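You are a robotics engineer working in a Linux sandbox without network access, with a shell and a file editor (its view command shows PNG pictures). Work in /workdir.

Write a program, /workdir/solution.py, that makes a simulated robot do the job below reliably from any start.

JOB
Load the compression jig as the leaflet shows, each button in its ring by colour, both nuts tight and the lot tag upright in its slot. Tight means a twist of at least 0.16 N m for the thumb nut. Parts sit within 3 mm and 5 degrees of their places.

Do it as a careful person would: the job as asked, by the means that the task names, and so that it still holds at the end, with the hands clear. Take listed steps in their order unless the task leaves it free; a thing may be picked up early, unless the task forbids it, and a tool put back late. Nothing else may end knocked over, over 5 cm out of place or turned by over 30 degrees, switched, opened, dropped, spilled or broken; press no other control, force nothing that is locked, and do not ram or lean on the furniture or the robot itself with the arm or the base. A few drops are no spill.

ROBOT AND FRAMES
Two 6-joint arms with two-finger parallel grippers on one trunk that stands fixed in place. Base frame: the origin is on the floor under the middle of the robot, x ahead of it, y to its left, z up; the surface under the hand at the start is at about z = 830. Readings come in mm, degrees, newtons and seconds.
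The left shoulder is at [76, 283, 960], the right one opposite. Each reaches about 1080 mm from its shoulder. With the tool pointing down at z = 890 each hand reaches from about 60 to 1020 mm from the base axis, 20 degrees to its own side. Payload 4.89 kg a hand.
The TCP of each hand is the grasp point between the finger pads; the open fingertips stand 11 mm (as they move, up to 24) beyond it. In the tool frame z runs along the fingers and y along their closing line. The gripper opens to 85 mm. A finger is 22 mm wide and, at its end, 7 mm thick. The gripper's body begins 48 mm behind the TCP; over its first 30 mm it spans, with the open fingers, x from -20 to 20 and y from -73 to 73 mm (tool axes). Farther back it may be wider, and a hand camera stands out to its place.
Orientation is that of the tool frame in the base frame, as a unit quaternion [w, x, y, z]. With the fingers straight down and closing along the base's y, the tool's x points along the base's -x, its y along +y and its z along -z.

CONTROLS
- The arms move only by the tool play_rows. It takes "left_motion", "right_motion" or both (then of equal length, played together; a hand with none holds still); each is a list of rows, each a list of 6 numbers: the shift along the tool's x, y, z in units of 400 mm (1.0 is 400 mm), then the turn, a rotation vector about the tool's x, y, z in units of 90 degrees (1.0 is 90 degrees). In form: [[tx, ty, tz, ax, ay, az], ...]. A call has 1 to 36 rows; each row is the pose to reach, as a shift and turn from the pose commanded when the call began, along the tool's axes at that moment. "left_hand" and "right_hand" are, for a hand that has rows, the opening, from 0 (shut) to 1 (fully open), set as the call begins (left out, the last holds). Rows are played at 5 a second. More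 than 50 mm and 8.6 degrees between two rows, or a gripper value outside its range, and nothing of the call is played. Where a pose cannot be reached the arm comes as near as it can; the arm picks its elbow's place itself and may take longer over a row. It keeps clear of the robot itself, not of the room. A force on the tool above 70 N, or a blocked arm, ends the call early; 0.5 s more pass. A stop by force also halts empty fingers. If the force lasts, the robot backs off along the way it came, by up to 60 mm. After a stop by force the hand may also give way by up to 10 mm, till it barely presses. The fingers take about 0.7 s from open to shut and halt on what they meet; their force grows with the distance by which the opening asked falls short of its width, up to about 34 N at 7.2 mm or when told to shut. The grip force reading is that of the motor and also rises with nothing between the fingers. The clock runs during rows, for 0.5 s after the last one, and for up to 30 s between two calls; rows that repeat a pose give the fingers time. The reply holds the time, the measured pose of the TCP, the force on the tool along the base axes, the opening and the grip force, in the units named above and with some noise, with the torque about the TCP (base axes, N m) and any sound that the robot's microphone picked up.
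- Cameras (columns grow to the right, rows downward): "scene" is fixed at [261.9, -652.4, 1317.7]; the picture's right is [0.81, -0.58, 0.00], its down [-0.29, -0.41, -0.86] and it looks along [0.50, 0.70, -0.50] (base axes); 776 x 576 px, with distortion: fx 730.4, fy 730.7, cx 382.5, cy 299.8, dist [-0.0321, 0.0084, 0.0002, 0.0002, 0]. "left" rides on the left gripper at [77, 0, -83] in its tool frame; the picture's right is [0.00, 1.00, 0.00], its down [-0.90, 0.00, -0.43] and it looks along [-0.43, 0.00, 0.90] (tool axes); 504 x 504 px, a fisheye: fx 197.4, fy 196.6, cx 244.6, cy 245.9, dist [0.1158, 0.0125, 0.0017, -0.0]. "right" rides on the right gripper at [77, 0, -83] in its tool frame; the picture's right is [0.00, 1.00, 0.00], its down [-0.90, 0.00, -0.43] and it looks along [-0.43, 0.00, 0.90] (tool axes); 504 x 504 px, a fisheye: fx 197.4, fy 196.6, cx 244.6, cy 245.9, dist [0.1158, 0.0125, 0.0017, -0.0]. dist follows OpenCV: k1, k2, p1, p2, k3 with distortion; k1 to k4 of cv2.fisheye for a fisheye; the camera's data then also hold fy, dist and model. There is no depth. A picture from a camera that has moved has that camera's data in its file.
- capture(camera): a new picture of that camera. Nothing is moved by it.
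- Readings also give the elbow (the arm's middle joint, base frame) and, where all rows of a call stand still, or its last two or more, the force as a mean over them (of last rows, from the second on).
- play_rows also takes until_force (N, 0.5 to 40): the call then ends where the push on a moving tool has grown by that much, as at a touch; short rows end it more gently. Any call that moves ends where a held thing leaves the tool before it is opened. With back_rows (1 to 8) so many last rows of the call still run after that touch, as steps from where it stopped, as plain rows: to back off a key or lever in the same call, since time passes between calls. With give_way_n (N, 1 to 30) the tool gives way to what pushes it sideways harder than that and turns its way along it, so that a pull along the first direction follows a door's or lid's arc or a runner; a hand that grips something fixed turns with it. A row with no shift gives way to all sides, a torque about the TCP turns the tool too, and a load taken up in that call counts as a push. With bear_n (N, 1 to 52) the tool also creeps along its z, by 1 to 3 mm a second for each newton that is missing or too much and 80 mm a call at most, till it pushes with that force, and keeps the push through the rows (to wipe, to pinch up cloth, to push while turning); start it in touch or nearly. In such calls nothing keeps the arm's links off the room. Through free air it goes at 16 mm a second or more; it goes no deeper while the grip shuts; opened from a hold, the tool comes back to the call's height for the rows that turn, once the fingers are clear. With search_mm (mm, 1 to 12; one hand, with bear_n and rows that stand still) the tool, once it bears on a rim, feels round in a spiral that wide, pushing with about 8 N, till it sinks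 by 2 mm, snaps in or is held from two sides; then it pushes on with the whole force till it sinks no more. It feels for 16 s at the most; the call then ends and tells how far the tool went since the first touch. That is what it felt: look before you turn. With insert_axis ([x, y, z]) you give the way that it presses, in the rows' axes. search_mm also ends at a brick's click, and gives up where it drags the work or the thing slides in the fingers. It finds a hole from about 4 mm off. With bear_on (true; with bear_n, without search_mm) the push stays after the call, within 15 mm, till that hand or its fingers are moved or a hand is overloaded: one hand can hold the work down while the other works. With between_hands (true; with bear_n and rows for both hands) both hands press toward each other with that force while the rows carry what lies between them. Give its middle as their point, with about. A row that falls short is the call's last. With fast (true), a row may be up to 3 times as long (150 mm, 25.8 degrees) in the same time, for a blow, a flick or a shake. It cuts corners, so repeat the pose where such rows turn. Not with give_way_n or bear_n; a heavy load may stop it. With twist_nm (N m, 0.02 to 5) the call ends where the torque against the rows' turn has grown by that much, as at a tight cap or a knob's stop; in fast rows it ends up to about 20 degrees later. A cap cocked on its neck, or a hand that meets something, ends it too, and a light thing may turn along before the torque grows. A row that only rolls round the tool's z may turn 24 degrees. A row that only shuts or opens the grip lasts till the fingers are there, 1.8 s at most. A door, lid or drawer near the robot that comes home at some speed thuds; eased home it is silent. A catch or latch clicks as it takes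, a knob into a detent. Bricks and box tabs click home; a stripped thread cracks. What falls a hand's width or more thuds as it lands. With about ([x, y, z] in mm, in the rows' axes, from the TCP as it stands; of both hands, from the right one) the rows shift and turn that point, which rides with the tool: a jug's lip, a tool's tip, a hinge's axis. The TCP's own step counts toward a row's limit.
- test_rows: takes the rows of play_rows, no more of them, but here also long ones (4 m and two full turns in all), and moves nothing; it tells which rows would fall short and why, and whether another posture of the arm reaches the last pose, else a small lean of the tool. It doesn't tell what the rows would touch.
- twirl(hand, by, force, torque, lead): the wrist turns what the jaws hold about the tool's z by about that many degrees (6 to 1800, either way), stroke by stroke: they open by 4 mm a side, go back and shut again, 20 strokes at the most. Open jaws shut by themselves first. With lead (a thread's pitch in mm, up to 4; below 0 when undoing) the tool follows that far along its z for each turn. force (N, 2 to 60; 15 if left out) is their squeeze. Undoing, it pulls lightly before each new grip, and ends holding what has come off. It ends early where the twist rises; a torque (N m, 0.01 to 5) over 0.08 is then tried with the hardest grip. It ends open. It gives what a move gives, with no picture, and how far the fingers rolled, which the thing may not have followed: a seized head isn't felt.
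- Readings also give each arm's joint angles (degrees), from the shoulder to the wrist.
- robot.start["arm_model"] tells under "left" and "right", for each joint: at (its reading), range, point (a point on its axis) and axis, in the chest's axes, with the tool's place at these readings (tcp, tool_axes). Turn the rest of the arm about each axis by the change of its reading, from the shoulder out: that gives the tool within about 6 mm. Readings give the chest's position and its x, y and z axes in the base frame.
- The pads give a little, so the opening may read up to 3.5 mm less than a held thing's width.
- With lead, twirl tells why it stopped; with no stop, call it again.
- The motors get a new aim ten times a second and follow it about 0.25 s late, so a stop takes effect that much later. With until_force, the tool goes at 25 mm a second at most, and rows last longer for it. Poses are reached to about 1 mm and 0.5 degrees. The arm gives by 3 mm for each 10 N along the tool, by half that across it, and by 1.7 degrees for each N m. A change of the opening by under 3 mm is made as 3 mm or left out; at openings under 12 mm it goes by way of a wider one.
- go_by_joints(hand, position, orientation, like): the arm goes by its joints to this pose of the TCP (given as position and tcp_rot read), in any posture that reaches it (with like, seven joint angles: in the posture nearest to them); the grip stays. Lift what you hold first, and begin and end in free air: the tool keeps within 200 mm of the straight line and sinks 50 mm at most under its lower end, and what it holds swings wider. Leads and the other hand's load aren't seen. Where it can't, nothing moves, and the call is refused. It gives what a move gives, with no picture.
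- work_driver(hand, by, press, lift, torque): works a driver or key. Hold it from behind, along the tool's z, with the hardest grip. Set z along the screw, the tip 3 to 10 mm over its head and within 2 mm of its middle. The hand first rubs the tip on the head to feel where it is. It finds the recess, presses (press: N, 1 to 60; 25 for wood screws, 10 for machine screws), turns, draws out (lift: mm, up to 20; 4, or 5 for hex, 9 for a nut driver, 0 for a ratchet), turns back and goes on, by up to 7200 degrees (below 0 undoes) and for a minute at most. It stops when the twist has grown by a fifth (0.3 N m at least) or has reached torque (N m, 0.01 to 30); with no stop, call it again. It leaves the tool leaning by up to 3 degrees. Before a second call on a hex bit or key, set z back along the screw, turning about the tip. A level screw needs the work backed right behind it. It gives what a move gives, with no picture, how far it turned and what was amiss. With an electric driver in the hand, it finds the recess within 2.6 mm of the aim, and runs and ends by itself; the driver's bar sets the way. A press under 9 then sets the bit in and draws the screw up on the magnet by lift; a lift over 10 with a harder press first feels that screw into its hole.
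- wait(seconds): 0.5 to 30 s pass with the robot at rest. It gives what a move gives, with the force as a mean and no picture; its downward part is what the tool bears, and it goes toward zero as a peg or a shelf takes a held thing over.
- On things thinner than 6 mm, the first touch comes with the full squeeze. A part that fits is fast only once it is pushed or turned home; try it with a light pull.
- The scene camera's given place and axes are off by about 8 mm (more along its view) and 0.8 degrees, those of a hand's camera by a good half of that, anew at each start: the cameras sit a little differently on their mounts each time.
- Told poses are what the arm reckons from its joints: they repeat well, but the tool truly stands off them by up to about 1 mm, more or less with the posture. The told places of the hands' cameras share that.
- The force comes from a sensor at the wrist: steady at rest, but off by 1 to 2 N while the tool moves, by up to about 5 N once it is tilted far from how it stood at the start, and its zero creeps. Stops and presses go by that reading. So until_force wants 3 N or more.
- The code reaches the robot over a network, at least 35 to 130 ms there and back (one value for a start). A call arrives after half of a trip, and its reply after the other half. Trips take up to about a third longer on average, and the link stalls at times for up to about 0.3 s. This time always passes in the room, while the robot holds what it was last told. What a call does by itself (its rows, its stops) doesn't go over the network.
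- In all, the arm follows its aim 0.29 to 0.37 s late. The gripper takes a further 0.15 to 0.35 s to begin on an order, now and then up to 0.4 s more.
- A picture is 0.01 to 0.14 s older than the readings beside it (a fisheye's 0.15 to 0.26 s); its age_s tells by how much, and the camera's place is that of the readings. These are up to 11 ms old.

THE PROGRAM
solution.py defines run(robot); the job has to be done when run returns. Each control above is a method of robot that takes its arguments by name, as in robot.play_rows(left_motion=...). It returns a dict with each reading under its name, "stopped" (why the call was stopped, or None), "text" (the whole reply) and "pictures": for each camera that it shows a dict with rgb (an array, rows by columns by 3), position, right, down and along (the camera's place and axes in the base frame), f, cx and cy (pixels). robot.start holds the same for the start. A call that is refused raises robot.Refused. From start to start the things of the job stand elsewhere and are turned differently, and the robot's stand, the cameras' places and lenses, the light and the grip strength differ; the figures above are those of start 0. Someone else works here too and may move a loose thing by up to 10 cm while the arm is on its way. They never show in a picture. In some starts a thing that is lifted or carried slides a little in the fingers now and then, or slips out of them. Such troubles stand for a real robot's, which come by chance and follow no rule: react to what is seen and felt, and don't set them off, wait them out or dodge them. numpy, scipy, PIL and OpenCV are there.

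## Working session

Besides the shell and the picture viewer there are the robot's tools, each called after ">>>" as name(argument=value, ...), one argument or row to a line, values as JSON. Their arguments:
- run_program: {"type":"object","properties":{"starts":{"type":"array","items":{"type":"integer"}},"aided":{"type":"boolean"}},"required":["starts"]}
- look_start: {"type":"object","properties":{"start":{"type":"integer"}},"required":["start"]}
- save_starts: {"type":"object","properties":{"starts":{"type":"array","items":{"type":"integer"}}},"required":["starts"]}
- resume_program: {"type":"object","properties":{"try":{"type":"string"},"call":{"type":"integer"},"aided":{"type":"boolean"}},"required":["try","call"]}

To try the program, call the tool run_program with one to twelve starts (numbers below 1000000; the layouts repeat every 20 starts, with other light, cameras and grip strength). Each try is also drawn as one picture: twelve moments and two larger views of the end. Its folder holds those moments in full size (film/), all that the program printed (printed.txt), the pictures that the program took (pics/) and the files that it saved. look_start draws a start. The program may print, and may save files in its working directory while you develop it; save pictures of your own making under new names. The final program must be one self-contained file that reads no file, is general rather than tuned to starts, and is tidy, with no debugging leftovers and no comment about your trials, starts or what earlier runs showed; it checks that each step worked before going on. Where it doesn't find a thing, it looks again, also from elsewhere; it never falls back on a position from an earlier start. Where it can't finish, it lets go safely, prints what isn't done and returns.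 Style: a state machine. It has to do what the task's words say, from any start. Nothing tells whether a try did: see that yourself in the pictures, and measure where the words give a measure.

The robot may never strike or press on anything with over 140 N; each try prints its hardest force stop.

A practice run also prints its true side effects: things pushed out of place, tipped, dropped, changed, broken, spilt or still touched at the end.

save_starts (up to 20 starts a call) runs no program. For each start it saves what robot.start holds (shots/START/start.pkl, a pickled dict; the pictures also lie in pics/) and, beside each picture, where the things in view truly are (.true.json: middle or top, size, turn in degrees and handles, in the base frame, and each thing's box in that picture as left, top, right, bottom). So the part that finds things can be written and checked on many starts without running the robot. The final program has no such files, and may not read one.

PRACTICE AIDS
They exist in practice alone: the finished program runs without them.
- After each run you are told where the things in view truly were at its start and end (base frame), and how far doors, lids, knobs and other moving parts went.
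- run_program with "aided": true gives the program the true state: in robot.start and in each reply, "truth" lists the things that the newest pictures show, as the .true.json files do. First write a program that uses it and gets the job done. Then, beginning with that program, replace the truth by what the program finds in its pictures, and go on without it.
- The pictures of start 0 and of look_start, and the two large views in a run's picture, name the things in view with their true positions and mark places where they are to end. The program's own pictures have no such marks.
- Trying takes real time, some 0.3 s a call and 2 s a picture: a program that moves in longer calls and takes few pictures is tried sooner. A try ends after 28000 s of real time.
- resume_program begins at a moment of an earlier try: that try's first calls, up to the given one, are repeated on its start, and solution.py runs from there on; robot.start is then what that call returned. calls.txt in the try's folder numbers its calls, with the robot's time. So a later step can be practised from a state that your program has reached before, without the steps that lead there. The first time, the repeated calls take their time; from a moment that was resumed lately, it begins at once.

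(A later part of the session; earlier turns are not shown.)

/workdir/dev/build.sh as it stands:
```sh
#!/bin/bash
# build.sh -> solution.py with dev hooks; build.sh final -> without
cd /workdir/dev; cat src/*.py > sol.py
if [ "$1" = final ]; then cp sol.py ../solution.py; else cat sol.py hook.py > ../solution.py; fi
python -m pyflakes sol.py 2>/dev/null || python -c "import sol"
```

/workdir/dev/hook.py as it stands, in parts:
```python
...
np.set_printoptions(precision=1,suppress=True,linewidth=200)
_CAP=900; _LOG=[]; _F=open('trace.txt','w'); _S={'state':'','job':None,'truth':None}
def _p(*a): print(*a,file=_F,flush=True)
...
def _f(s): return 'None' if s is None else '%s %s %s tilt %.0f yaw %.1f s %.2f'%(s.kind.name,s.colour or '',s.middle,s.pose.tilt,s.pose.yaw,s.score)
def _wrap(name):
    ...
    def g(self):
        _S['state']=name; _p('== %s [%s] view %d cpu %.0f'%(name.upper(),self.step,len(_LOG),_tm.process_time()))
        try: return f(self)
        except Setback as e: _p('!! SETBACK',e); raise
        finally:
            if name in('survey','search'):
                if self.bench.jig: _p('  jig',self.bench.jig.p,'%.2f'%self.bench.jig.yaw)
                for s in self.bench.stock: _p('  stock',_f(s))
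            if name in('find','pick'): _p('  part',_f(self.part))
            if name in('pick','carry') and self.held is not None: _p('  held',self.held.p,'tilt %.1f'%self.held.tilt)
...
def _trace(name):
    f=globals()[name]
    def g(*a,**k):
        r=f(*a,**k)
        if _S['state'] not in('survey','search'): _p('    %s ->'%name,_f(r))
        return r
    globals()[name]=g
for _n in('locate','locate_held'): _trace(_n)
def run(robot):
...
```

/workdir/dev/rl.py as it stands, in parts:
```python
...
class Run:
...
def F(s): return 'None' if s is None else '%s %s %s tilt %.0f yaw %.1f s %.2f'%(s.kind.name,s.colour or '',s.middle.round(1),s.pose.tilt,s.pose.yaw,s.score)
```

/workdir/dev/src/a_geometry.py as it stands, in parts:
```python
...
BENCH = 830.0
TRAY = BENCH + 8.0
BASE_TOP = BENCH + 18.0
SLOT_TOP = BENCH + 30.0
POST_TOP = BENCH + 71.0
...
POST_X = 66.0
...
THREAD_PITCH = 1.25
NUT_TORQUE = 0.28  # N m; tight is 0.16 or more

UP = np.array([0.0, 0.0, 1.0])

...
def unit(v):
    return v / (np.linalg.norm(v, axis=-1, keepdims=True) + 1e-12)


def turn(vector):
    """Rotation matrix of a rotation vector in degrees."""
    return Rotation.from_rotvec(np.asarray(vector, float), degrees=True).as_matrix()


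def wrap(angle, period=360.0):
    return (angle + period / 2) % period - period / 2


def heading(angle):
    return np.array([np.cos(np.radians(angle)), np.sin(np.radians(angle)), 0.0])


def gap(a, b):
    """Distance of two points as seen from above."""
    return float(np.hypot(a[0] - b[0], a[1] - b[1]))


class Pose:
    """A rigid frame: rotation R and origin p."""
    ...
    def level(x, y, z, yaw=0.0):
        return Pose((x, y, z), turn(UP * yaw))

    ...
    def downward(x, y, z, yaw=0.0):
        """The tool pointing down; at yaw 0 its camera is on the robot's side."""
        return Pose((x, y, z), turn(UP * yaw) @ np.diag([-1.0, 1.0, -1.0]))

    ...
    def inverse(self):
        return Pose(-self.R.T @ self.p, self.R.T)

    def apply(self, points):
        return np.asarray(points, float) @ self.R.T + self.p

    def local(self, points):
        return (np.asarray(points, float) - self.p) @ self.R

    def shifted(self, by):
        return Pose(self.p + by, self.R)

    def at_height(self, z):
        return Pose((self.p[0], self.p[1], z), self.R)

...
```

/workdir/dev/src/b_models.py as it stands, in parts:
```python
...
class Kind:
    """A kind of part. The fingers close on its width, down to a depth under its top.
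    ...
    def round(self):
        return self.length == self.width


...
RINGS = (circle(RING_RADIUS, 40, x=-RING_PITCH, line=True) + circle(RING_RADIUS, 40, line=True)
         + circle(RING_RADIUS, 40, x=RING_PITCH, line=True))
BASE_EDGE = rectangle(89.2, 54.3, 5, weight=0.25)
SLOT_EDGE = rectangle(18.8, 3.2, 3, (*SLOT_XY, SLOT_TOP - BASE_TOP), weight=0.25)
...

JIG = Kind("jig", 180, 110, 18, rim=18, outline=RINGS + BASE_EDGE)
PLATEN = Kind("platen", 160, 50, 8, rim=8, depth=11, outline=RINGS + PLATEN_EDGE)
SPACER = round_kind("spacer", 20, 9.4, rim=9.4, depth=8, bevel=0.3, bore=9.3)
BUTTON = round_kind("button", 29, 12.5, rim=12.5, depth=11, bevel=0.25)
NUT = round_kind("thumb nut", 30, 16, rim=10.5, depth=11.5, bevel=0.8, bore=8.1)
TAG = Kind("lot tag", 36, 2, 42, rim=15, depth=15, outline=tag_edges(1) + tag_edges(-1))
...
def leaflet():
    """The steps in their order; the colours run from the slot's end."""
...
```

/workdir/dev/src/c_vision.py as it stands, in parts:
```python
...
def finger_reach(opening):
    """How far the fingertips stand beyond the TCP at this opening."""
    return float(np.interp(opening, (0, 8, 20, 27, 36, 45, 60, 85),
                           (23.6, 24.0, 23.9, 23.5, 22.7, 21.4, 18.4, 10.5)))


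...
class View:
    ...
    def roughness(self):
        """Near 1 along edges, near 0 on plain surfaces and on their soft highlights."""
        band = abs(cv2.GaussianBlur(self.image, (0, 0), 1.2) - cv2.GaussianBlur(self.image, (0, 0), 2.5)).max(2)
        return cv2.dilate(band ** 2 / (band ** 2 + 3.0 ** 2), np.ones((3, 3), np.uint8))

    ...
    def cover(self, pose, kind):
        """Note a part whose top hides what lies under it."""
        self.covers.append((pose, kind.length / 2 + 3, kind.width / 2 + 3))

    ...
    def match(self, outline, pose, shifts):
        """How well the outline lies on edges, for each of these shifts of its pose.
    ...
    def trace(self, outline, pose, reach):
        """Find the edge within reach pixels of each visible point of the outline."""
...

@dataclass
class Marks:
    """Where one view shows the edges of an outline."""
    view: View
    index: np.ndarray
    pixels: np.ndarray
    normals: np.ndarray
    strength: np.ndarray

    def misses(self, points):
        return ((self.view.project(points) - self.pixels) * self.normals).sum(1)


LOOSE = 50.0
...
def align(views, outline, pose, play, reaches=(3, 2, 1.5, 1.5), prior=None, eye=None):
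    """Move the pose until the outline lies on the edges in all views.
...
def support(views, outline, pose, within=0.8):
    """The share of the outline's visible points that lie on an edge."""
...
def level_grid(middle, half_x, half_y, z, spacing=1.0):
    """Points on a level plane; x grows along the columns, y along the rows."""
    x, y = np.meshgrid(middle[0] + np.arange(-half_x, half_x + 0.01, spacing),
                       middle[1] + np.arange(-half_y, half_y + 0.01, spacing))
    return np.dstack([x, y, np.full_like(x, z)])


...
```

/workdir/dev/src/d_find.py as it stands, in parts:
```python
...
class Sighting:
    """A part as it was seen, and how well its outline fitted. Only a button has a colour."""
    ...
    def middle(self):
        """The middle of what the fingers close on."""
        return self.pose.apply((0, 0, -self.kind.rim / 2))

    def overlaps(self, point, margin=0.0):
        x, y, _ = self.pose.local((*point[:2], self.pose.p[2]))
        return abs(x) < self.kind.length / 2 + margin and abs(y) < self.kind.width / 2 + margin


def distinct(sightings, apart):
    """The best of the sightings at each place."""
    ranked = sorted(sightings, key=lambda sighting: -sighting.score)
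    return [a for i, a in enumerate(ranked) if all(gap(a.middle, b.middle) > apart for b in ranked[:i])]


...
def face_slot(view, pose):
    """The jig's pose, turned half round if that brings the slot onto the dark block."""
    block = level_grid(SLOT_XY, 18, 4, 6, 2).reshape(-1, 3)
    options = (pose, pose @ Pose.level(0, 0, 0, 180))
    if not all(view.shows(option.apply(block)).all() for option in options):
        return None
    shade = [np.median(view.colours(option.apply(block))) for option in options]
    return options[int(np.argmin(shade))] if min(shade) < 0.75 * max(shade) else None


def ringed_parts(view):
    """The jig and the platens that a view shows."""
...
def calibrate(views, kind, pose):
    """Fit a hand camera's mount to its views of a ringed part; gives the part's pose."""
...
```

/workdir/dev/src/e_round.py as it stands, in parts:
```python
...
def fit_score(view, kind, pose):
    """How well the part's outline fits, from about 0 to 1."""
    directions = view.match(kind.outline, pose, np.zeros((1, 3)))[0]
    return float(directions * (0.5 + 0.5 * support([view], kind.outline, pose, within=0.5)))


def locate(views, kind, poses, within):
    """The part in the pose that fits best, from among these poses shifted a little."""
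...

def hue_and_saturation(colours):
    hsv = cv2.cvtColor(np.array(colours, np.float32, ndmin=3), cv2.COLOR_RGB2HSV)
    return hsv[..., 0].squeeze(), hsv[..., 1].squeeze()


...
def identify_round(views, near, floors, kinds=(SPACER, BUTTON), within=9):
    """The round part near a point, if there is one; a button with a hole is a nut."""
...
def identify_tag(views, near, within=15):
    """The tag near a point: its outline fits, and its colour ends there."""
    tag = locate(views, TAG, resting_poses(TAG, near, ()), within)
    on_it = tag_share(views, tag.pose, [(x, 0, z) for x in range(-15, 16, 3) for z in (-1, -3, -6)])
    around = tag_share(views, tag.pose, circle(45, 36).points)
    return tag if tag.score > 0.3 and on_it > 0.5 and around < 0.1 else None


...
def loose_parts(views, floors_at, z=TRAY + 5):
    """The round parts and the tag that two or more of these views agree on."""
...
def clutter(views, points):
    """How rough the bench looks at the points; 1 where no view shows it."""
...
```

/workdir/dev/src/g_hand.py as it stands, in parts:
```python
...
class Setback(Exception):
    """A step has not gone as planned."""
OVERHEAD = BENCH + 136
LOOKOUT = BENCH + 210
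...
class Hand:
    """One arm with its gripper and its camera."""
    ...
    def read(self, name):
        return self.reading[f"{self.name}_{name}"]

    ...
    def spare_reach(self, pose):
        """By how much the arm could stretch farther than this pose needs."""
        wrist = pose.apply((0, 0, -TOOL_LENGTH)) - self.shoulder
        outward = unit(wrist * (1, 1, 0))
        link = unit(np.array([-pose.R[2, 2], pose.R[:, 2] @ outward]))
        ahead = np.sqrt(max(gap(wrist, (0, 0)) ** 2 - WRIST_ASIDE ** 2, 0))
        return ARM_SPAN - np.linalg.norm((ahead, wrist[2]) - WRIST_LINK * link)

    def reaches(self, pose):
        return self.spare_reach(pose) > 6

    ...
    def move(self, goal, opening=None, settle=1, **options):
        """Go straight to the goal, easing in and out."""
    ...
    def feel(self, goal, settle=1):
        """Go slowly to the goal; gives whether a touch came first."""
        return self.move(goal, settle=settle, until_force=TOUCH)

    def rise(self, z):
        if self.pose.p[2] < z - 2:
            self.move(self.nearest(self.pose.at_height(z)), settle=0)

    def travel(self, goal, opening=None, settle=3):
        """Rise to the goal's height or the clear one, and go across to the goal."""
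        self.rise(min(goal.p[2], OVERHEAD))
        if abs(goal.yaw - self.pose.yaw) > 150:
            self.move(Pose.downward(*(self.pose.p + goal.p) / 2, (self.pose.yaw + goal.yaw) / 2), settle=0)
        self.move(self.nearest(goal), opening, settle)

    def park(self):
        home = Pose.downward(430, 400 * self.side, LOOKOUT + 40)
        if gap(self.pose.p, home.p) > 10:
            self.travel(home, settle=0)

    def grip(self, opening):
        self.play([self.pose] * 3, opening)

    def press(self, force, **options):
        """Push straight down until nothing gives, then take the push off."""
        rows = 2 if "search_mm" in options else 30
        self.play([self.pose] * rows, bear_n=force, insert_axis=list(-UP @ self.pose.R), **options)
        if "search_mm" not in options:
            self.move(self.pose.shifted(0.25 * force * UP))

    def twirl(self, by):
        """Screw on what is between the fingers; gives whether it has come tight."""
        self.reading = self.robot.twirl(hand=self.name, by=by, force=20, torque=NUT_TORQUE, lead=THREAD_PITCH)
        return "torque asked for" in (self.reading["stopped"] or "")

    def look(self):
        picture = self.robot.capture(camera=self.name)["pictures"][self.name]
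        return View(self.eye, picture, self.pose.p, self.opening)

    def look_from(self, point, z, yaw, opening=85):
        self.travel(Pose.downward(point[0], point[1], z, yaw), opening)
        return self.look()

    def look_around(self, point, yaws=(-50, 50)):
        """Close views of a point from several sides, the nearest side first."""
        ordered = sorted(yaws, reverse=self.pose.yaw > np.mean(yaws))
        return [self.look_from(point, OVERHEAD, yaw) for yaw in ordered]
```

View /workdir/dev/a.png

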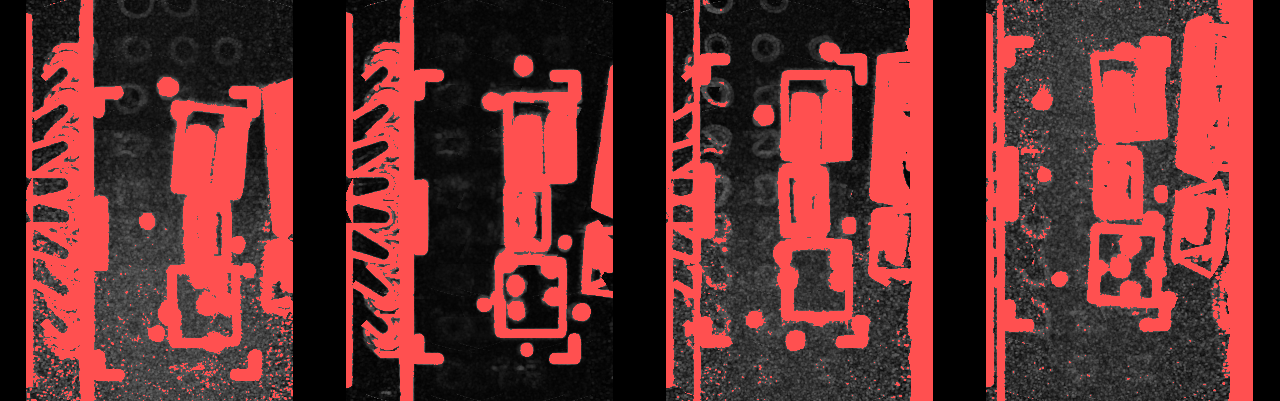

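```bash
cd /workdir/dev && sed -i 's/(band \*\* 2 + 3.0 \*\* 2)/(band ** 2 + 5.0 ** 2)/' src/c_vision.py && python - <<'E'
p='src/b_models.py'; s=open(p).read()
s=s.replace('''JIG = Kind("jig", 180, 110, 18, rim=18, outline=RINGS + BASE_EDGE)
''','''JIG = Kind("jig", 180, 110, 18, rim=18, outline=RINGS + BASE_EDGE)
LOADED_JIG = Kind("jig", 180, 110, 18, rim=18, outline=BASE_EDGE + SLOT_EDGE)
''')
open(p,'w').write(s)
E
cat > src/f_bench.py <<'E'
# --------------------------------------------------------------- the bench

class Bench:
    """What is known of the bench: the jig, the loose parts, and where there is room."""

    def __init__(self):
        self.views = []
        self.jig = None
        self.deck = BASE_TOP
        self.stock = []
        self.front, self.back = 0.0, np.inf

    def forget(self, point, within=12):
        self.stock = [part for part in self.stock if gap(part.middle, point) > within]

    def note(self, parts):
        for part in parts:
            self.forget(part.middle)
            if self.front - 130 < part.middle[0] < self.back + 120:
                self.stock.append(part)

    def measure(self):
        """Take the depth of the work area from the parts that were clearly seen."""
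        clear = [part for part in self.stock if part.score > 0.5 and part.pose.tilt < 10]
        places = [part.middle[0] for part in clear] + [self.jig.p[0]]
        self.front, self.back = min(places), max(places)
        self.stock, stock = [], self.stock
        self.note(stock)

    def floors_at(self, point):
        """The heights of what a part at this point may be lying on."""
        tops = [(Sighting(JIG, self.jig, 1), {BASE_TOP, self.deck, self.deck + BUTTON.height})]
        tops += [(part, {part.pose.p[2]}) for part in self.stock if part.kind is PLATEN]
        floors = {BENCH, TRAY}
        for top, heights in tops:
            if top.overlaps(point, -6):
                return sorted(heights)
            if top.overlaps(point):
                floors |= heights
        return sorted(floors)

    def tall_things(self):
        """Points that the upper parts of the fingers have to stay away from."""
        posts = list(self.jig.apply([(-POST_X, 0, 0), (POST_X, 0, 0)]))
        return posts + [part.middle for part in self.stock if part.kind is TAG]

    def clear_spots(self, kind, near):
        """Level poses on the bare bench with room for a part and the fingers, the nearest first."""
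        spacing = 3
        grid = level_grid(((self.front + self.back) / 2, 0), (self.back - self.front) / 2 + 200, 620,
                          BENCH, spacing)
        taken = cv2.blur(clutter(self.views, grid), (3, 3)) > 0.25
        for thing in self.stock + [Sighting(JIG, self.jig, 1)]:
            x, y, _ = np.moveaxis(abs(thing.pose.local(grid)), 2, 0)
            margin = 40 if thing.kind is JIG else 8
            taken |= (x < thing.kind.length / 2 + margin) & (y < thing.kind.width / 2 + margin)
        room = np.ones(((kind.length + 50) // spacing, (kind.width + 50) // spacing), np.uint8)
        free = cv2.dilate(taken.astype(np.uint8), room) == 0
        free &= (grid[..., 0] > self.jig.p[0] - 260) & (grid[..., 0] < self.back - 60) & (abs(grid[..., 1]) < 520)
        spots = sorted(grid[::3, ::3][free[::3, ::3]], key=lambda spot: gap(spot, near))
        return [Pose.level(*spot[:2], BENCH + kind.height, 90) for spot in spots]


# ------------------------------------------------------------------ grasps

LEANS = {TAG: (0, -12, 12, -24, 24, -34, 34, -42, 42), PLATEN: (0, -8, 8, -15, 15, -22, 22)}


def grasp_pose(part, yaw, aside=0.0, lean=0.0):
    """The tool's pose that has the fingers at their depth on either side of a part."""
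    kind = part.kind
    flat_on_bench = part.pose.tilt < 10 and part.pose.p[2] - kind.height < BENCH + 4
    lowest = (BENCH if flat_on_bench else TRAY) + 1.0 + FINGER_WIDTH / 2 * np.sin(np.radians(abs(lean)))
    tips = max(part.pose.p[2] - kind.depth, lowest)
    tool = Pose.downward(*(part.middle + aside * heading(yaw))[:2], tips, yaw)
    return tool @ Pose(R=turn((0, lean, 0))) @ Pose((0, 0, -finger_reach(kind.width)))


def grasp_opening(kind):
    return kind.width + 14


def both_ways(yaw):
    """The yaws along this line that the wrist can take with the camera not at the back."""
    yaw = wrap(yaw, 180)
    return [way for way in (yaw, yaw - np.copysign(180, yaw)) if abs(way) < YAW_LIMIT]


def grasp_cost(part, grasp, views, tall_things):
    """How much seems to be in the way of the fingers."""
    inner, outer = part.kind.width / 2 + 5, grasp_opening(part.kind) / 2 + 11
    pad = level_grid((0, (inner + outer) / 2), FINGER_WIDTH / 2 + 1, (outer - inner) / 2, 0, 2)
    under_tool = Pose.level(*grasp.p[:2], part.middle[2] - 2, grasp.yaw)
    cost = np.mean(clutter(views, under_tool.apply(np.vstack([pad, -pad]))) ** 2)
    for x, y, _ in under_tool.local(tall_things):
        cost += abs(x) < 22 and 8 < abs(y) < 75
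    return cost + 0.01 * abs(grasp.yaw) / 90 + 0.004 * gap(grasp.p, part.middle)


def grasps(part, views, tall_things):
    """The ways to take a part, the best first."""
    if not part.kind.round:
        return [grasp_pose(part, yaw, lean=lean) for lean in LEANS[part.kind] for yaw in both_ways(part.pose.yaw)]
    if part.pose.tilt > 10:
        x, y, _ = part.pose.R[:, 2]
        across = np.degrees(np.arctan2(y, x))
        return [grasp_pose(part, yaw, aside) for swing, aside in ((0, 0), (15, 0), (-15, 0), (0, 4), (0, -4))
                for yaw in both_ways(across + swing)]
    asides = (0,) if part.kind is NUT else (0, -3, 3)
    options = [grasp_pose(part, yaw, aside) for yaw in range(-90, 91, 10) for aside in asides]
    return sorted(options, key=lambda grasp: grasp_cost(part, grasp, views, tall_things))


def in_tool(tool, part, level=False):
    """A part's pose in the tool's frame; a round part takes the tool's yaw."""
    R = part.pose.R
    if part.kind.round:
        axis = UP if level else R[:, 2]
        along = unit(np.cross(tool.R[:, 1], axis))
        R = np.c_[along, np.cross(axis, along), axis]
    return tool.inverse() @ Pose(part.pose.p, R)


def locate_held(view, kind, expected):
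    """A held part that may have slid or turned between the pads; expected is in the tool's frame.

    A button's turn is left out: its plain outline doesn't tell it, and it drops flat anyway.
    """
    tool = view.tool
    pivot = Pose((0, 0, finger_reach(kind.width) - kind.depth / 2))
    shifts = np.array([(x, 0, z) for x in np.arange(-8, 8.1, 0.5) for z in range(-4, 7)])
    guesses = []
    for angle in (0,) if kind is BUTTON else range(-40, 41, 8) if kind.round else range(-12, 13, 3):
        pose = tool @ pivot @ Pose(R=turn((0, angle, 0))) @ pivot.inverse() @ expected
        scores = view.match(kind.outline, pose, shifts @ tool.R.T) - 0.015 * abs(shifts[:, 2]) - 0.003 * abs(angle)
        guesses.append((scores.max(), pose.shifted(tool.R @ shifts[scores.argmax()])))
    guess = max(guesses, key=lambda option: option[0])[1]
    swing = 0.01 if kind is BUTTON else 2
    play = (LOOSE, LOOSE, 0.3, swing, swing, 0.01) if kind.round else (LOOSE, LOOSE, 2, swing, swing, swing)
    pose = align([view], kind.outline, guess, play, (2, 1.5, 1.5))
    return Sighting(kind, pose, fit_score(view, kind, pose))


E
python - <<'E'
p='src/a_geometry.py'; s=open(p).read()
s=s.replace('''UP = np.array''','''FINGER_WIDTH = 22.0
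YAW_LIMIT = 115.0

UP = np.array''',1)
open(p,'w').write(s)
E
cat > src/h_job.py <<'E'
# ----------------------------------------------------------------- the job

class State(Enum):
    SURVEY = auto()
    NEXT = auto()
    FIND = auto()
    SEARCH = auto()
    PICK = auto()
    SET_ASIDE = auto()
    CARRY = auto()
    FIT = auto()
    TIGHTEN = auto()
    CHECK = auto()
    RECOVER = auto()
    FINISH = auto()
    DONE = auto()


# How often one step may enter a state before the job is given up.
PATIENCE = {State.SURVEY: 3, State.FIND: 40, State.SEARCH: 6, State.PICK: 12, State.CARRY: 14,
            State.TIGHTEN: 6, State.RECOVER: 14}


class Job:
    """The state machine; each state is the method of its name and gives the next state."""

    def __init__(self, robot):
        self.robot = robot
        self.hands = [Hand(robot, "left"), Hand(robot, "right")]
        self.hand = self.hands[0]
        self.bench = Bench()
        self.steps = leaflet()
        self.done = []
        self.visits = Counter()
        self.step = None
        self.part = None      # the sighting of the part in work
        self.views = []       # the close views of that part
        self.blocked = []     # grasps that have failed on it
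        self.held = None      # its pose in the tool's frame, while it is held
        self.lost_at = None   # where a part was last known to be

    def run(self):
        state = State.SURVEY
        while state is not State.DONE:
            self.visits[self.step, state] += 1
            if self.visits[self.step, state] > PATIENCE.get(state, np.inf):
                print(f"{self.step or 'survey'}: giving up at {state.name}")
                state = State.FINISH
            try:
                state = getattr(self, state.name.lower())()
            except (Setback, self.robot.Refused) as setback:
                print(f"{self.step or 'survey'}: {setback}")
                state = State.RECOVER

    # The states.

    def survey(self):
        """Look over the bench, calibrate both cameras and take stock."""
        bench = self.bench
        bench.views = []
        for hand in self.hands:
            views, ringed = self.sweep(self.use(hand), 50 * (self.visits[None, State.SURVEY] - 1))
            bench.views += views
            for part in sorted(distinct(ringed, 40), key=lambda part: (part.kind is PLATEN, part.middle[0])):
                if not hand.eye.calibrated and hand.reaches(Pose.downward(*part.middle[:2], OVERHEAD)):
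                    self.calibrate_on(hand, part)
            if not hand.eye.calibrated:
                raise Setback(f"the {hand.name} camera could not be calibrated")
        self.take_stock(bench.views)
        if bench.jig is None:
            raise Setback("the jig was not found")
        bench.measure()
        return State.NEXT

    def next(self):
        to_do = [step for step in self.steps if step not in self.done]
        if not to_do:
            return State.FINISH
        self.step = to_do[0]
        self.bench.deck = self.step.floor
        self.blocked = []
        return State.FIND

    def find(self):
        """Take a close look at the best sighting of the part that is needed."""
        plans = [(part, self.plan(part, self.hands)) for part in self.bench.stock if self.needed(part)]
        plans = [(part, plan) for part, plan in plans if plan]
        if not plans:
            self.blocked = []
            return State.SEARCH
        guess, plan = max(plans, key=lambda entry: entry[0].score + 0.2 * entry[1].seats)
        plain = guess.score > 0.45 and guess.pose.tilt < 10
        self.views = self.use(plan.hand).look_around(guess.middle, (-50, 50) if plain else (-90, -30, 30, 90))
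        self.bench.forget(guess.middle)
        self.part = self.identify(self.views, guess)
        if self.part is None:
            if guess.score > 0.3:
                self.lost_at = guess.middle
            return State.FIND
        self.bench.note([self.part])
        return State.PICK if self.needed(self.part) and self.plan(self.part, [self.hand]) else State.FIND

    def search(self):
        """Look again for what is missing: first where it was lost, then everywhere."""
        views = []
        if self.lost_at is not None:
            hand = self.use(self.nearest_hands(self.lost_at)[0])
            x, y = min(self.lost_at[0], self.bench.back - 40), self.lost_at[1]
            self.lost_at = None
            for dx, dy, yaw in ((-60, -10, 90), (40, -10, 90), (40, 0, 0), (40, 10, -90), (-60, 10, -90)):
                views.append(hand.look_from((x + dx, y + dy), LOOKOUT - 30, yaw))
        else:
            for hand in self.hands:
                views += self.sweep(self.use(hand), 55 * self.visits[self.step, State.SEARCH] % 160 - 40)[0]
        self.take_stock(views)
        return State.FIND

    def pick(self):
        """Come down over the part and take it."""
        hand, part = self.hand, self.part
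        grasp = self.plan(part, [hand]).grasp
        hand.travel(grasp.at_height(OVERHEAD), grasp_opening(part.kind), settle=1)
        self.blocked.append(grasp)
        if hand.feel(grasp, settle=2) and hand.pose.p[2] > grasp.p[2] + 2.5:
            raise Setback("something is in the way of the fingers")
        self.bench.forget(part.middle)
        self.held = in_tool(hand.pose, part)
        self.held.p[1] = 0.0
        hand.grip(0)
        hand.rise(self.carrying_height())
        if hand.opening < part.kind.width / 2 - 2:
            raise Setback("the fingers are empty")
        self.blocked = []
        square = part.pose.tilt < 10 and self.gripping()
        return State.CARRY if square and self.seating(hand, self.held) else State.SET_ASIDE

    def set_aside(self):
        """Put the held part down, to be taken afresh: flat, and where it can be seated from."""
        hand, kind = self.hand, self.part.kind
        if kind.round:
            spot = self.resting_place()
            lean = np.degrees(np.arctan2(self.held.R[0, 2], -self.held.R[2, 2]))
            tool = Pose.downward(0, 0, 0) @ Pose(R=turn((0, np.clip(lean, -25, 25), 0)))
            goal = tool.shifted(spot.p - UP * kind.rim / 2 - (tool @ self.held).apply((0, 0, -kind.rim / 2)))
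        else:
            spot = self.part.pose
            goal = min((pose @ self.held.inverse() for pose in (spot, spot @ HALF_TURN)),
                       key=lambda pose: abs(wrap(pose.yaw - hand.pose.yaw)))
        hand.travel(goal.at_height(self.carrying_height()), settle=0)
        if not hand.feel(goal.shifted(-5 * UP)):
            raise Setback("the part has not touched down")
        self.let_go()
        self.bench.note([Sighting(kind, spot, 1, self.part.colour)])
        return State.FIND

    def carry(self):
        """Bring the part over its seat, and see how it is held and where the jig is."""
        hand, kind = self.hand, self.part.kind
        hand.travel(self.seating(hand, self.held).at_height(self.carrying_height()))
        view = hand.look()
        if kind is not TAG:
            seen = locate_held(view, kind, self.held)
            self.held = in_tool(view.tool, seen, level=seen.pose.tilt < 12)
            if seen.pose.tilt >= 12:
                return State.SET_ASIDE
        view.cover(view.tool @ self.held, kind)
        if not self.jig_in_place(view):
            self.relocate_jig()
            return State.CARRY if self.seating(hand, self.held) else State.SET_ASIDE
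        return State.FIT if self.gripping() and self.seating(hand, self.held) else State.SET_ASIDE

    def fit(self):
        """Lower the part into its seat."""
        hand, step = self.hand, self.step
        goal = self.seating(hand, self.held)
        entry = {BUTTON: step.floor, TAG: SLOT_TOP}.get(step.kind, POST_TOP) - step.floor
        hand.move(goal.at_height(hand.pose.p[2]))
        if step.kind is BUTTON:
            hand.feel(goal.shifted(-4 * UP))
        elif not hand.feel(goal.shifted((entry + 3) * UP)) or hand.pose.p[2] < goal.p[2] + entry + 6:
            hand.press(8, give_way_n=3)
            if abs(hand.pose.p[2] - goal.p[2] - entry) < 2.5:
                hand.press(8, search_mm=4)
        short = hand.pose.p[2] - goal.p[2] - (NUT_TRAVEL if step.kind is NUT else 0)
        if short > (2 if step.kind is NUT else 5):
            raise Setback(f"the part stops {short:.0f} mm short of its seat")
        if step.kind is NUT:
            self.held = None
            return State.TIGHTEN
        self.let_go()
        return State.CHECK

    def tighten(self):
        """Run the nut down its post until it takes the full twist."""
        hand = self.hand
        post = hand.pose.p
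        for _ in range(5):
            if hand.twirl(720):
                hand.rise(OVERHEAD)
                return State.CHECK
            hand.move(Pose.downward(*post[:2], hand.pose.p[2]))
        raise Setback("the nut does not come tight")

    def check(self):
        """See that the part sits where it belongs, and that its neighbours still do."""
        step = self.step
        self.done.append(step)
        if step.kind is SPACER:
            return State.NEXT
        views = self.hand.look_around((self.bench.jig @ step.seat).p, (-40, 40))
        for other in [s for s in self.done if s.kind is step.kind and s.floor == step.floor]:
            seat = self.bench.jig @ other.seat
            seen = locate_seated(views, other.kind, seat)
            if seen.score < 0.25 or np.linalg.norm(seen.pose.p - seat.p) > 2.3 or seen.pose.tilt > 4:
                print(f"{other}: it does not sit right")
                self.done.remove(other)
                self.bench.note([Sighting(other.kind, seen.pose, 1, other.colour)])
        return State.NEXT

    def recover(self):
        """Get the hand clear, with or without its part."""
        hand = self.hand
        if self.step is None:
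            hand.rise(LOOKOUT)
            return State.SURVEY
        if self.held is not None and hand.opening < self.part.kind.width / 2 - 2:
            self.held, self.lost_at = None, hand.pose.p
        if self.held is None:
            hand.rise(OVERHEAD)
            return State.FIND
        hand.rise(self.carrying_height())
        again = self.visits[self.step, State.RECOVER] % 2 and self.seating(hand, self.held)
        return State.CARRY if again else State.SET_ASIDE

    def finish(self):
        """Put down what is still held, get the hands clear and tell what is left undone."""
        actions = [self.set_aside] if self.held is not None else []
        for action in actions + [hand.park for hand in self.hands]:
            try:
                action()
            except (Setback, self.robot.Refused) as setback:
                print(f"While clearing away: {setback}")
        for step in self.steps:
            if step not in self.done:
                print(f"Not done: {step}")
        return State.DONE

    # Looking.

    def sweep(self, hand, offset):
        """Views over this hand's half of the bench, and the jig and platens in them."""
        views, ringed = [], []
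        rows, places = [500, 690], [470, 310, 150, -10]
        for x in rows:
            for y in places:
                views.append(hand.look_from((x, hand.side * (y + offset)), LOOKOUT, -90 * hand.side))
                ringed += ringed_parts(views[-1])
            places.reverse()
            farthest = max((part.middle[0] for part in ringed), default=0)
            if len(rows) == 2 and x == rows[-1] and farthest > x + 70:
                rows.append(farthest - 10)
        return views, ringed

    def calibrate_on(self, hand, part):
        x, y, _ = part.middle
        views = [hand.look_from((x + dx, y + dy), OVERHEAD + dz, yaw) for dx, dy, dz, yaw in (
            (0, 0, 0, -85), (0, 0, 0, 0), (0, 0, 0, 85), (-40, 40, 40, 30), (-40, -40, -20, -30))]
        top = BASE_TOP if part.kind is JIG else TRAY + 16
        pose = calibrate(views, part.kind, Pose.level(x, y, top, part.pose.yaw))
        if pose and part.kind is JIG:
            self.bench.jig = pose

    def take_stock(self, views):
        bench = self.bench
        ringed = distinct([part for view in views for part in ringed_parts(view)], 40)
        for part in ringed:
            if part.kind is JIG and bench.jig is None:
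                bench.jig = part.pose.at_height(BASE_TOP)
        if bench.jig is not None:
            bench.note(part for part in ringed if part.kind is PLATEN and gap(part.middle, bench.jig.p) > 10)
            seats = [(bench.jig @ step.seat).p for step in self.done]
            bench.note(part for part in loose_parts(views, bench.floors_at)
                       if all(gap(part.middle, seat) > 5 for seat in seats))

    def identify(self, views, guess):
        """What these views show at the place of an earlier sighting."""
        if guess.kind is TAG:
            return identify_tag(views, guess.middle)
        if guess.kind is PLATEN:
            pose = align(views, PLATEN.outline, guess.pose, (LOOSE, LOOSE, 10, 3, 3, LOOSE), (5, 3, 2, 1.5))
            score = min(support([view], PLATEN.outline, pose) for view in views)
            return Sighting(PLATEN, pose, score) if score > 0.5 else None
        return identify_round(views, guess.middle, self.bench.floors_at(guess.middle), within=12)

    def jig_in_place(self, view):
        if self.step.floor > BASE_TOP or self.step.kind is TAG:
            view.cover(self.bench.jig.at_height(max(self.step.floor, POST_TOP - 12)), PLATEN)
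        return support([view], LOADED_JIG.outline, self.bench.jig, within=1.5) > 0.4

    def relocate_jig(self):
        """Find the jig again, within a hand's width of where it was."""
        jig = self.bench.jig
        views = [self.hand.look_from(jig.p, LOOKOUT, yaw, opening=None) for yaw in (-60, 60)]
        poses = [jig @ Pose.level(x, y, 0, yaw) for x, y, _ in level_grid((0, 0), 100, 100, 0, 20).reshape(-1, 3)
                 for yaw in range(-30, 31, 4)]
        found = locate(views, LOADED_JIG, poses, 10)
        if found.score < 0.3:
            raise Setback("the jig is not to be seen")
        self.bench.jig = found.pose.at_height(BASE_TOP)

    # Planning and handling.

    def use(self, hand):
        """Work with this hand, the other one being out of its way."""
        for other in self.hands:
            if other is not hand:
                other.park()
        self.hand = hand
        return hand

    def nearest_hands(self, point):
        return sorted(self.hands, key=lambda hand: gap(hand.shoulder, point))

    def needed(self, part):
        return (part.kind, part.colour) == (self.step.kind, self.step.colour)

    def gripping(self):
        return -3.5 < self.hand.opening - self.part.kind.width < 2.5

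    def carrying_height(self):
        """The TCP's height at which the held part clears the jig."""
        return POST_TOP + 16 + self.part.kind.height + self.held.p[2]

    def seating(self, hand, held):
        """The tool's pose that has a part held like this in its seat, if the hand gets there."""
        seat = self.bench.jig @ self.step.seat
        seats = [Pose(seat.p)] if self.step.kind is NUT else [seat, seat @ HALF_TURN]
        poses = [seat @ held.inverse() for seat in seats]
        lift = (POST_TOP + 16 - self.step.floor) * UP
        poses = [pose for pose in poses if abs(pose.yaw) < YAW_LIMIT and hand.reaches(pose.shifted(lift))]
        return min(poses, key=lambda pose: abs(pose.yaw), default=None)

    def plan(self, part, hands):
        """How one of these hands can take a part, if possible so that it can also seat it."""
        options = [grasp for grasp in grasps(part, self.views, self.bench.tall_things())
                   if not any(gap(grasp.p, failed.p) < 2 and abs(wrap(grasp.yaw - failed.yaw, 180)) < 12
                              for failed in self.blocked)]
        hands = [hand for hand in self.nearest_hands(part.middle) if hand in hands]
        able = [(hand, grasp) for grasp in options for hand in hands if hand.reaches(grasp.shifted(30 * UP))]
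        for hand, grasp in able:
            if self.seating(hand, in_tool(grasp, part, level=True)):
                return Plan(hand, grasp, True)
        return Plan(*able[0], False) if able else None

    def resting_place(self):
        """A clear spot for the held round part, in reach of this hand and of one that can seat it."""
        flat = Sighting(self.part.kind, Pose.level(0, 0, BENCH + self.part.kind.height), 1)
        held = in_tool(grasp_pose(flat, 0), flat)
        fitter = next((hand for hand in [self.hand] + self.hands if self.seating(hand, held)), self.hand)
        for spot in self.bench.clear_spots(flat.kind, self.hand.pose.p):
            over = Pose.downward(*spot.p[:2], OVERHEAD)
            if min(self.hand.spare_reach(over), fitter.spare_reach(over)) > 30:
                return spot
        raise Setback("there is no room to lay the part down")

    def let_go(self):
        hand = self.hand
        hand.grip(self.part.kind.width + 11)
        self.held = None
        hand.rise(OVERHEAD)


def run(robot):
    Job(robot).run()
E
python - <<'E'
p='src/a_geometry.py'; s=open(p).read()
s=s.replace("NUT_TORQUE =","NUT_TRAVEL = 8.5  # from where a nut rests on its post down to the platen\nNUT_TORQUE =")
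s=s.rstrip('\n')+'\n\n\nHALF_TURN = Pose.level(0, 0, 0, 180)\n\n\n'
open(p,'w').write(s)
p='src/d_find.py'; s=open(p).read()
s=s.replace("pose @ Pose.level(0, 0, 0, 180)","pose @ HALF_TURN"); open(p,'w').write(s)
p='src/e_round.py'; s=open(p).read()
s=s.replace('''def hue_and_saturation(''','''def locate_seated(views, kind, seat):
    """A part in or near its seat, free to stand high or to lean."""
    shifts = level_grid((0, 0), 8, 8, 0).reshape(-1, 3)
    shifts = np.vstack([shifts + z * UP for z in ((0, 3, 6, 9) if kind is NUT else (0,))])
    scores = sum(view.match(kind.outline, seat, shifts) for view in views)
    swing = {BUTTON: 0.01, NUT: 0.01}.get(kind, 3)
    play = (LOOSE, LOOSE, 0.3 if kind is BUTTON else 2, swing, swing, 0.01 if kind.round else 3)
    pose = align(views, kind.outline, seat.shifted(shifts[scores.argmax()]), play, (2, 1.5, 1.5))
    return Sighting(kind, pose, np.mean([fit_score(view, kind, pose) for view in views]))


def hue_and_saturation(''',1); open(p,'w').write(s)
p='src/g_hand.py'; s=open(p).read()
s=s.rstrip('\n')+'''


@dataclass
class Plan:
    """A hand, its grasp for a part, and whether it can seat the part from that grasp."""
    hand: Hand
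    grasp: Pose
    seats: bool


'''
open(p,'w').write(s)
p='hook.py'; s=open(p).read()
s=s.replace("for _n in('locate','locate_held'): _trace(_n)","""for _n in('identify_round','identify_tag','locate_held','locate_seated'): _trace(_n)
_jip=Job.jig_in_place
def _jip2(self,view):
    r=_jip(self,view); j=self.bench.jig; q=align([view],LOADED_JIG.outline,j,(2,2,.01,.01,.01,.5),(2,1.5))
    _p('    jig support %.2f'%support([view],LOADED_JIG.outline,j,within=1.5),j.local(q.p)[:2],'truth',[(t['centre'],t['tilt']) for t in _S['truth'] or [] if gap(t['centre'],view.tool.p)<25 and t['centre'][2]>POST_TOP]); return r
Job.jig_in_place=_jip2""").replace("if name in('find','pick'): _p('  part',_f(self.part))","if name=='find' and self.step.kind is PLATEN: _p('  part',_f(self.part))")
open(p,'w').write(s)
E
./build.sh
python - <<'E'
from rl import *
r=Run('016')
for i in (53,60,1648,1703,1934,1941,1960,2001):
    e=r.log[i]; v=r.view(i); kind={'spacer':SPACER,'button':BUTTON,'platen':PLATEN}[e['kind']]
    s=locate_held(v,kind,Pose(*e['held'])); v.cover(s.pose,kind)
    if i>1950: v.cover(r.jig.at_height(889),PLATEN)
    q=align([v],LOADED_JIG.outline,r.jig,(2,2,.01,.01,.01,.5),(2,1.5))
    print(F(s),'jig %.2f'%support([v],LOADED_JIG.outline,r.jig,within=1.5),r.jig.local(q.p),'off: ',[round(support([v],LOADED_JIG.outline,r.jig.shifted(d),within=1.5),2) for d in([30,20,0],[-40,50,0],[0,60,0],[5,5,0])])
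E
```

```text
spacer  [726.4 -62.5 918.2] tilt 1 yaw 16.8 s 0.77 jig 0.91 [-0.09  0.01 -0.  ] off:  [np.float64(0.1), np.float64(0.36), np.float64(0.31), np.float64(0.26)]
spacer  [ 599.5 -100.5  918.6] tilt 3 yaw 17.0 s 0.57 jig 1.00 [ 0.56  0.14 -0.  ] off:  [np.float64(0.29), np.float64(0.29), np.float64(0.36), np.float64(0.26)]
button  [695.3 -70.6 918.8] tilt 0 yaw 16.4 s 0.44 jig 0.98 [ 0.02  0.13 -0.  ] off:  [np.float64(0.1), np.float64(0.29), np.float64(0.3), np.float64(0.14)]
button  [659.  -82.4 920.6] tilt 0 yaw 16.3 s 0.34 jig 1.00 [ 0.25  0.44 -0.  ] off:  [np.float64(0.06), np.float64(0.2), np.float64(0.3), np.float64(0.31)]
button  [626.3 -92.2 917.5] tilt 0 yaw 16.5 s 0.47 jig 1.00 [ 0.46  0.48 -0.  ] off:  [np.float64(0.16), np.float64(0.28), np.float64(0.39), np.float64(0.32)]
platen  [662.  -81.1 917.1] tilt 0 yaw -163.0 s 0.55 jig 1.00 [ 0.03  0.02 -0.  ] off:  [np.float64(0.18), np.float64(0.06), np.float64(0.06), np.float64(0.18)]
spacer  [725.4 -62.1 919.2] tilt 1 yaw 16.7 s 0.75 jig 0.92 [-0.2  -0.06 -0.  ] off:  [np.float64(0.04), np.float64(0.21), np.float64(0.19), np.float64(0.26)]
spacer  [600.2 -99.8 917.2] tilt 2 yaw 16.8 s 0.46 jig 0.98 [ 1.09  0.21 -0.  ] off:  [np.float64(0.09), np.float64(0.06), np.float64(0.28), np.float64(0.59)]
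```

```bash
cd /workdir/dev && python - <<'E'
p='src/h_job.py'; s=open(p).read()
s=s.replace('''            self.relocate_jig()
            return State.CARRY if self.seating(hand, self.held) else State.SET_ASIDE
''','''            self.relocate_jig()
''').replace("within=1.5) > 0.4","within=1.5) > 0.62").replace("        hand.move(goal.at_height(hand.pose.p[2]))\n        if step.kind is BUTTON","        hand.move(goal.at_height(self.carrying_height()))\n        if step.kind is BUTTON")
open(p,'w').write(s)
p='hook.py'; s=open(p).read()
s=s.replace("_CAP=900","_CAP=650"); open(p,'w').write(s)
E
./build.sh; cat > tr.sh <<'E'
#!/bin/bash
# tr.sh run : compact trace
for d in /workdir/runs/$1*; do echo "### $(basename $d) calls $(grep -c . $d/calls.txt) $(tail -1 $d/trace.txt | cut -c1-40)"; grep "^==\|^!!" $d/trace.txt | awk '/^!!/{printf "{%s} ", substr($0,12,70); next} $2=="NEXT"{printf "| "; next} {printf "%s ", substr($2,1,1) tolower(substr($2,2,2))} END{print ""}' | sed 's/Fin Pic Car Fit Che/ok/g; s/Fin Pic Car Fit Tig Che/ok/g'; grep -v "^$" $d/printed.txt | grep "Not done\|sit right\|giving\|Error\|line \|While" | tail -6 | cut -c1-150; done
E
chmod +x tr.sh
```

```text
(no output)
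```

>>> run_program(
  starts=[33,25],
  aided=true,
)

```text
start 33: the program ran to its end; ended at 1688 s after 566 calls; force stops 0; side effects: none; picture: runs/018_start33/film.png
truly, at the start (base frame, mm): compression jig middle [662.0, -82.0, 865.0], turned -163.0 degrees; steel spacer middle [506.0, 271.0, 843.0], turned 66.0 degrees; steel spacer middle [511.0, -5.0, 835.0], turned -116.0 degrees; test button middle [619.0, 144.0, 844.0], turned 120.0 degrees; test button middle [525.0, 163.0, 844.0], turned -19.0 degrees; test button middle [602.0, 291.0, 844.0], turned -103.0 degrees; platen middle [604.0, -280.0, 850.0], turned -90.0 degrees; steel spacer middle [736.0, 102.0, 835.0], turned 15.0 degrees; steel spacer middle [545.0, 341.0, 843.0], turned 134.0 degrees; test button middle [514.0, -80.0, 836.0], turned -108.0 degrees; test button middle [686.0, 36.0, 836.0], turned -89.0 degrees; test button middle [664.0, 264.0, 844.0], turned 75.0 degrees; platen middle [692.0, -280.0, 850.0], turned -90.0 degrees; lot tag middle [700.0, -405.0, 859.0], turned 0.0 degrees; thumb nut middle [577.0, -492.0, 838.0], turned -60.0 degrees; thumb nut middle [657.0, -453.0, 838.0], turned 58.0 degrees
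truly, at the end (base frame, mm): compression jig middle [663.0, -82.0, 865.0], turned -164.0 degrees; steel spacer middle [599.0, -100.0, 853.0], turned -140.0 degrees; platen middle [663.0, -82.0, 864.0], turned 16.0 degrees; steel spacer middle [600.0, -100.0, 873.0], turned 144.0 degrees; platen middle [663.0, -81.0, 885.0], turned 16.0 degrees; lot tag middle [700.0, -405.0, 859.0], turned 0.0 degrees; thumb nut middle [600.0, -100.0, 898.0], turned -88.0 degrees; thumb nut middle [726.0, -63.0, 898.0], turned 137.0 degrees; parts board middle [581.0, 228.0, 834.0], turned -104.0 degrees; parts board middle [640.0, -305.0, 840.0], turned -90.0 degrees
survey: the left camera could not be calibrated
spacer at +66 mm, 0 mm over the base: the fingers are empty
thumb nut at -66 mm, 41 mm over the base: it does not sit right
thumb nut at -66 mm, 41 mm over the base: stopped in row 1 (right hand): the held thing left the tool; the commanded pose is now the measured one
thumb nut at -66 mm, 41 mm over the base: giving up at SEARCH
Not done: thumb nut at -66 mm, 41 mm over the base
Not done: lot tag at -62 mm, 0 mm over the base

start 25: the program ran to its end; ended at 1742 s after 573 calls; force stops 0; side effects: none; picture: runs/018_start25/film.png
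truly, at the start (base frame, mm): compression jig middle [548.0, 27.0, 865.0], turned -171.0 degrees; steel spacer middle [682.0, 219.0, 835.0], turned 119.0 degrees; steel spacer middle [713.0, 124.0, 835.0], turned 133.0 degrees; test button middle [571.0, 289.0, 844.0], turned -69.0 degrees; test button middle [514.0, 260.0, 844.0], turned -146.0 degrees; test button middle [660.0, 434.0, 836.0], turned -87.0 degrees; platen middle [563.0, -194.0, 850.0], turned -83.0 degrees; steel spacer middle [707.0, 65.0, 835.0], turned 41.0 degrees; steel spacer middle [469.0, 347.0, 843.0], turned 51.0 degrees; test button middle [542.0, 208.0, 844.0], turned -69.0 degrees; test button middle [594.0, 228.0, 844.0], turned -69.0 degrees; test button middle [518.0, 376.0, 844.0], turned -145.0 degrees; platen middle [650.0, -182.0, 850.0], turned -83.0 degrees; lot tag middle [674.0, -305.0, 859.0], turned 7.0 degrees; thumb nut middle [376.0, -157.0, 838.0], turned -52.0 degrees; thumb nut middle [673.0, -405.0, 838.0], turned 89.0 degrees
truly, at the end (base frame, mm): compression jig middle [548.0, 28.0, 865.0], turned -171.0 degrees; steel spacer middle [483.0, 17.0, 853.0], turned 50.0 degrees; steel spacer middle [613.0, 39.0, 853.0], turned 65.0 degrees; test button middle [584.0, 33.0, 854.0], turned -69.0 degrees; test button middle [548.0, 27.0, 854.0], turned -136.0 degrees; test button middle [513.0, 22.0, 854.0], turned -118.0 degrees; platen middle [549.0, 28.0, 885.0], turned 9.0 degrees; steel spacer middle [483.0, 18.0, 873.0], turned 131.0 degrees; test button middle [583.0, 34.0, 875.0], turned -120.0 degrees; test button middle [548.0, 29.0, 875.0], turned -70.0 degrees; test button middle [513.0, 22.0, 875.0], turned -166.0 degrees; platen middle [548.0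, 28.0, 864.0], turned 9.0 degrees; lot tag middle [674.0, -305.0, 859.0], turned 7.0 degrees; thumb nut middle [613.0, 38.0, 898.0], turned -103.0 degrees; thumb nut middle [483.0, 17.0, 898.0], turned 18.0 degrees; parts board middle [512.0, 266.0, 834.0], turned -69.0 degrees
spacer at -66 mm, 0 mm over the base: the part stops 19 mm short of its seat
spacer at -66 mm, 0 mm over the base: the part stops 21 mm short of its seat
spacer at +66 mm, 0 mm over the base: the part stops 23 mm short of its seat
spacer at +66 mm, 0 mm over the base: the part stops 22 mm short of its seat
thumb nut at -66 mm, 41 mm over the base: it does not sit right
thumb nut at -66 mm, 41 mm over the base: stopped in row 1 (left hand): the held thing left the tool; the commanded pose is now the measured one
thumb nut at -66 mm, 41 mm over the base: giving up at SEARCH
Not done: thumb nut at -66 mm, 41 mm over the base
Not done: lot tag at -62 mm, 0 mm over the base
```

```bash
/workdir/dev/tr.sh 018
```

```text
### 018_start25 calls 573 END cpu 358
Sur | Fin Pic Car Fit {the part stops 19 mm short of its seat} Rec Car Fit {the part stops 21 mm short of its seat} Rec Set ok | Fin Pic Car Fit {the part stops 23 mm short of its seat} Rec Car Fit {the part stops 22 mm short of its seat} Rec Set ok | ok | ok | ok | ok | ok | ok | ok | ok | ok | ok | ok | ok | Fin Pic {stopped in row 1 (left hand): the held thing left the tool; the comman} Rec Fin Sea Fin Sea Fin Sea Fin Sea Fin Sea Fin Sea Fin Fin 
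thumb nut at -66 mm, 41 mm over the base: it does not sit right
thumb nut at -66 mm, 41 mm over the base: giving up at SEARCH
Not done: thumb nut at -66 mm, 41 mm over the base
Not done: lot tag at -62 mm, 0 mm over the base
### 018_start33 calls 566 END cpu 310
Sur {the left camera could not be calibrated} Rec Sur | ok | Fin Pic {the fingers are empty} Rec ok | ok | ok | ok | ok | ok | Fin Fin Sea ok | ok | ok | ok | ok | ok | ok | Fin Pic {stopped in row 1 (right hand): the held thing left the tool; the comma} Rec Fin Sea Fin Sea Fin Sea Fin Sea Fin Sea Fin Sea Fin Fin 
thumb nut at -66 mm, 41 mm over the base: it does not sit right
thumb nut at -66 mm, 41 mm over the base: giving up at SEARCH
Not done: thumb nut at -66 mm, 41 mm over the base
Not done: lot tag at -62 mm, 0 mm over the base
```

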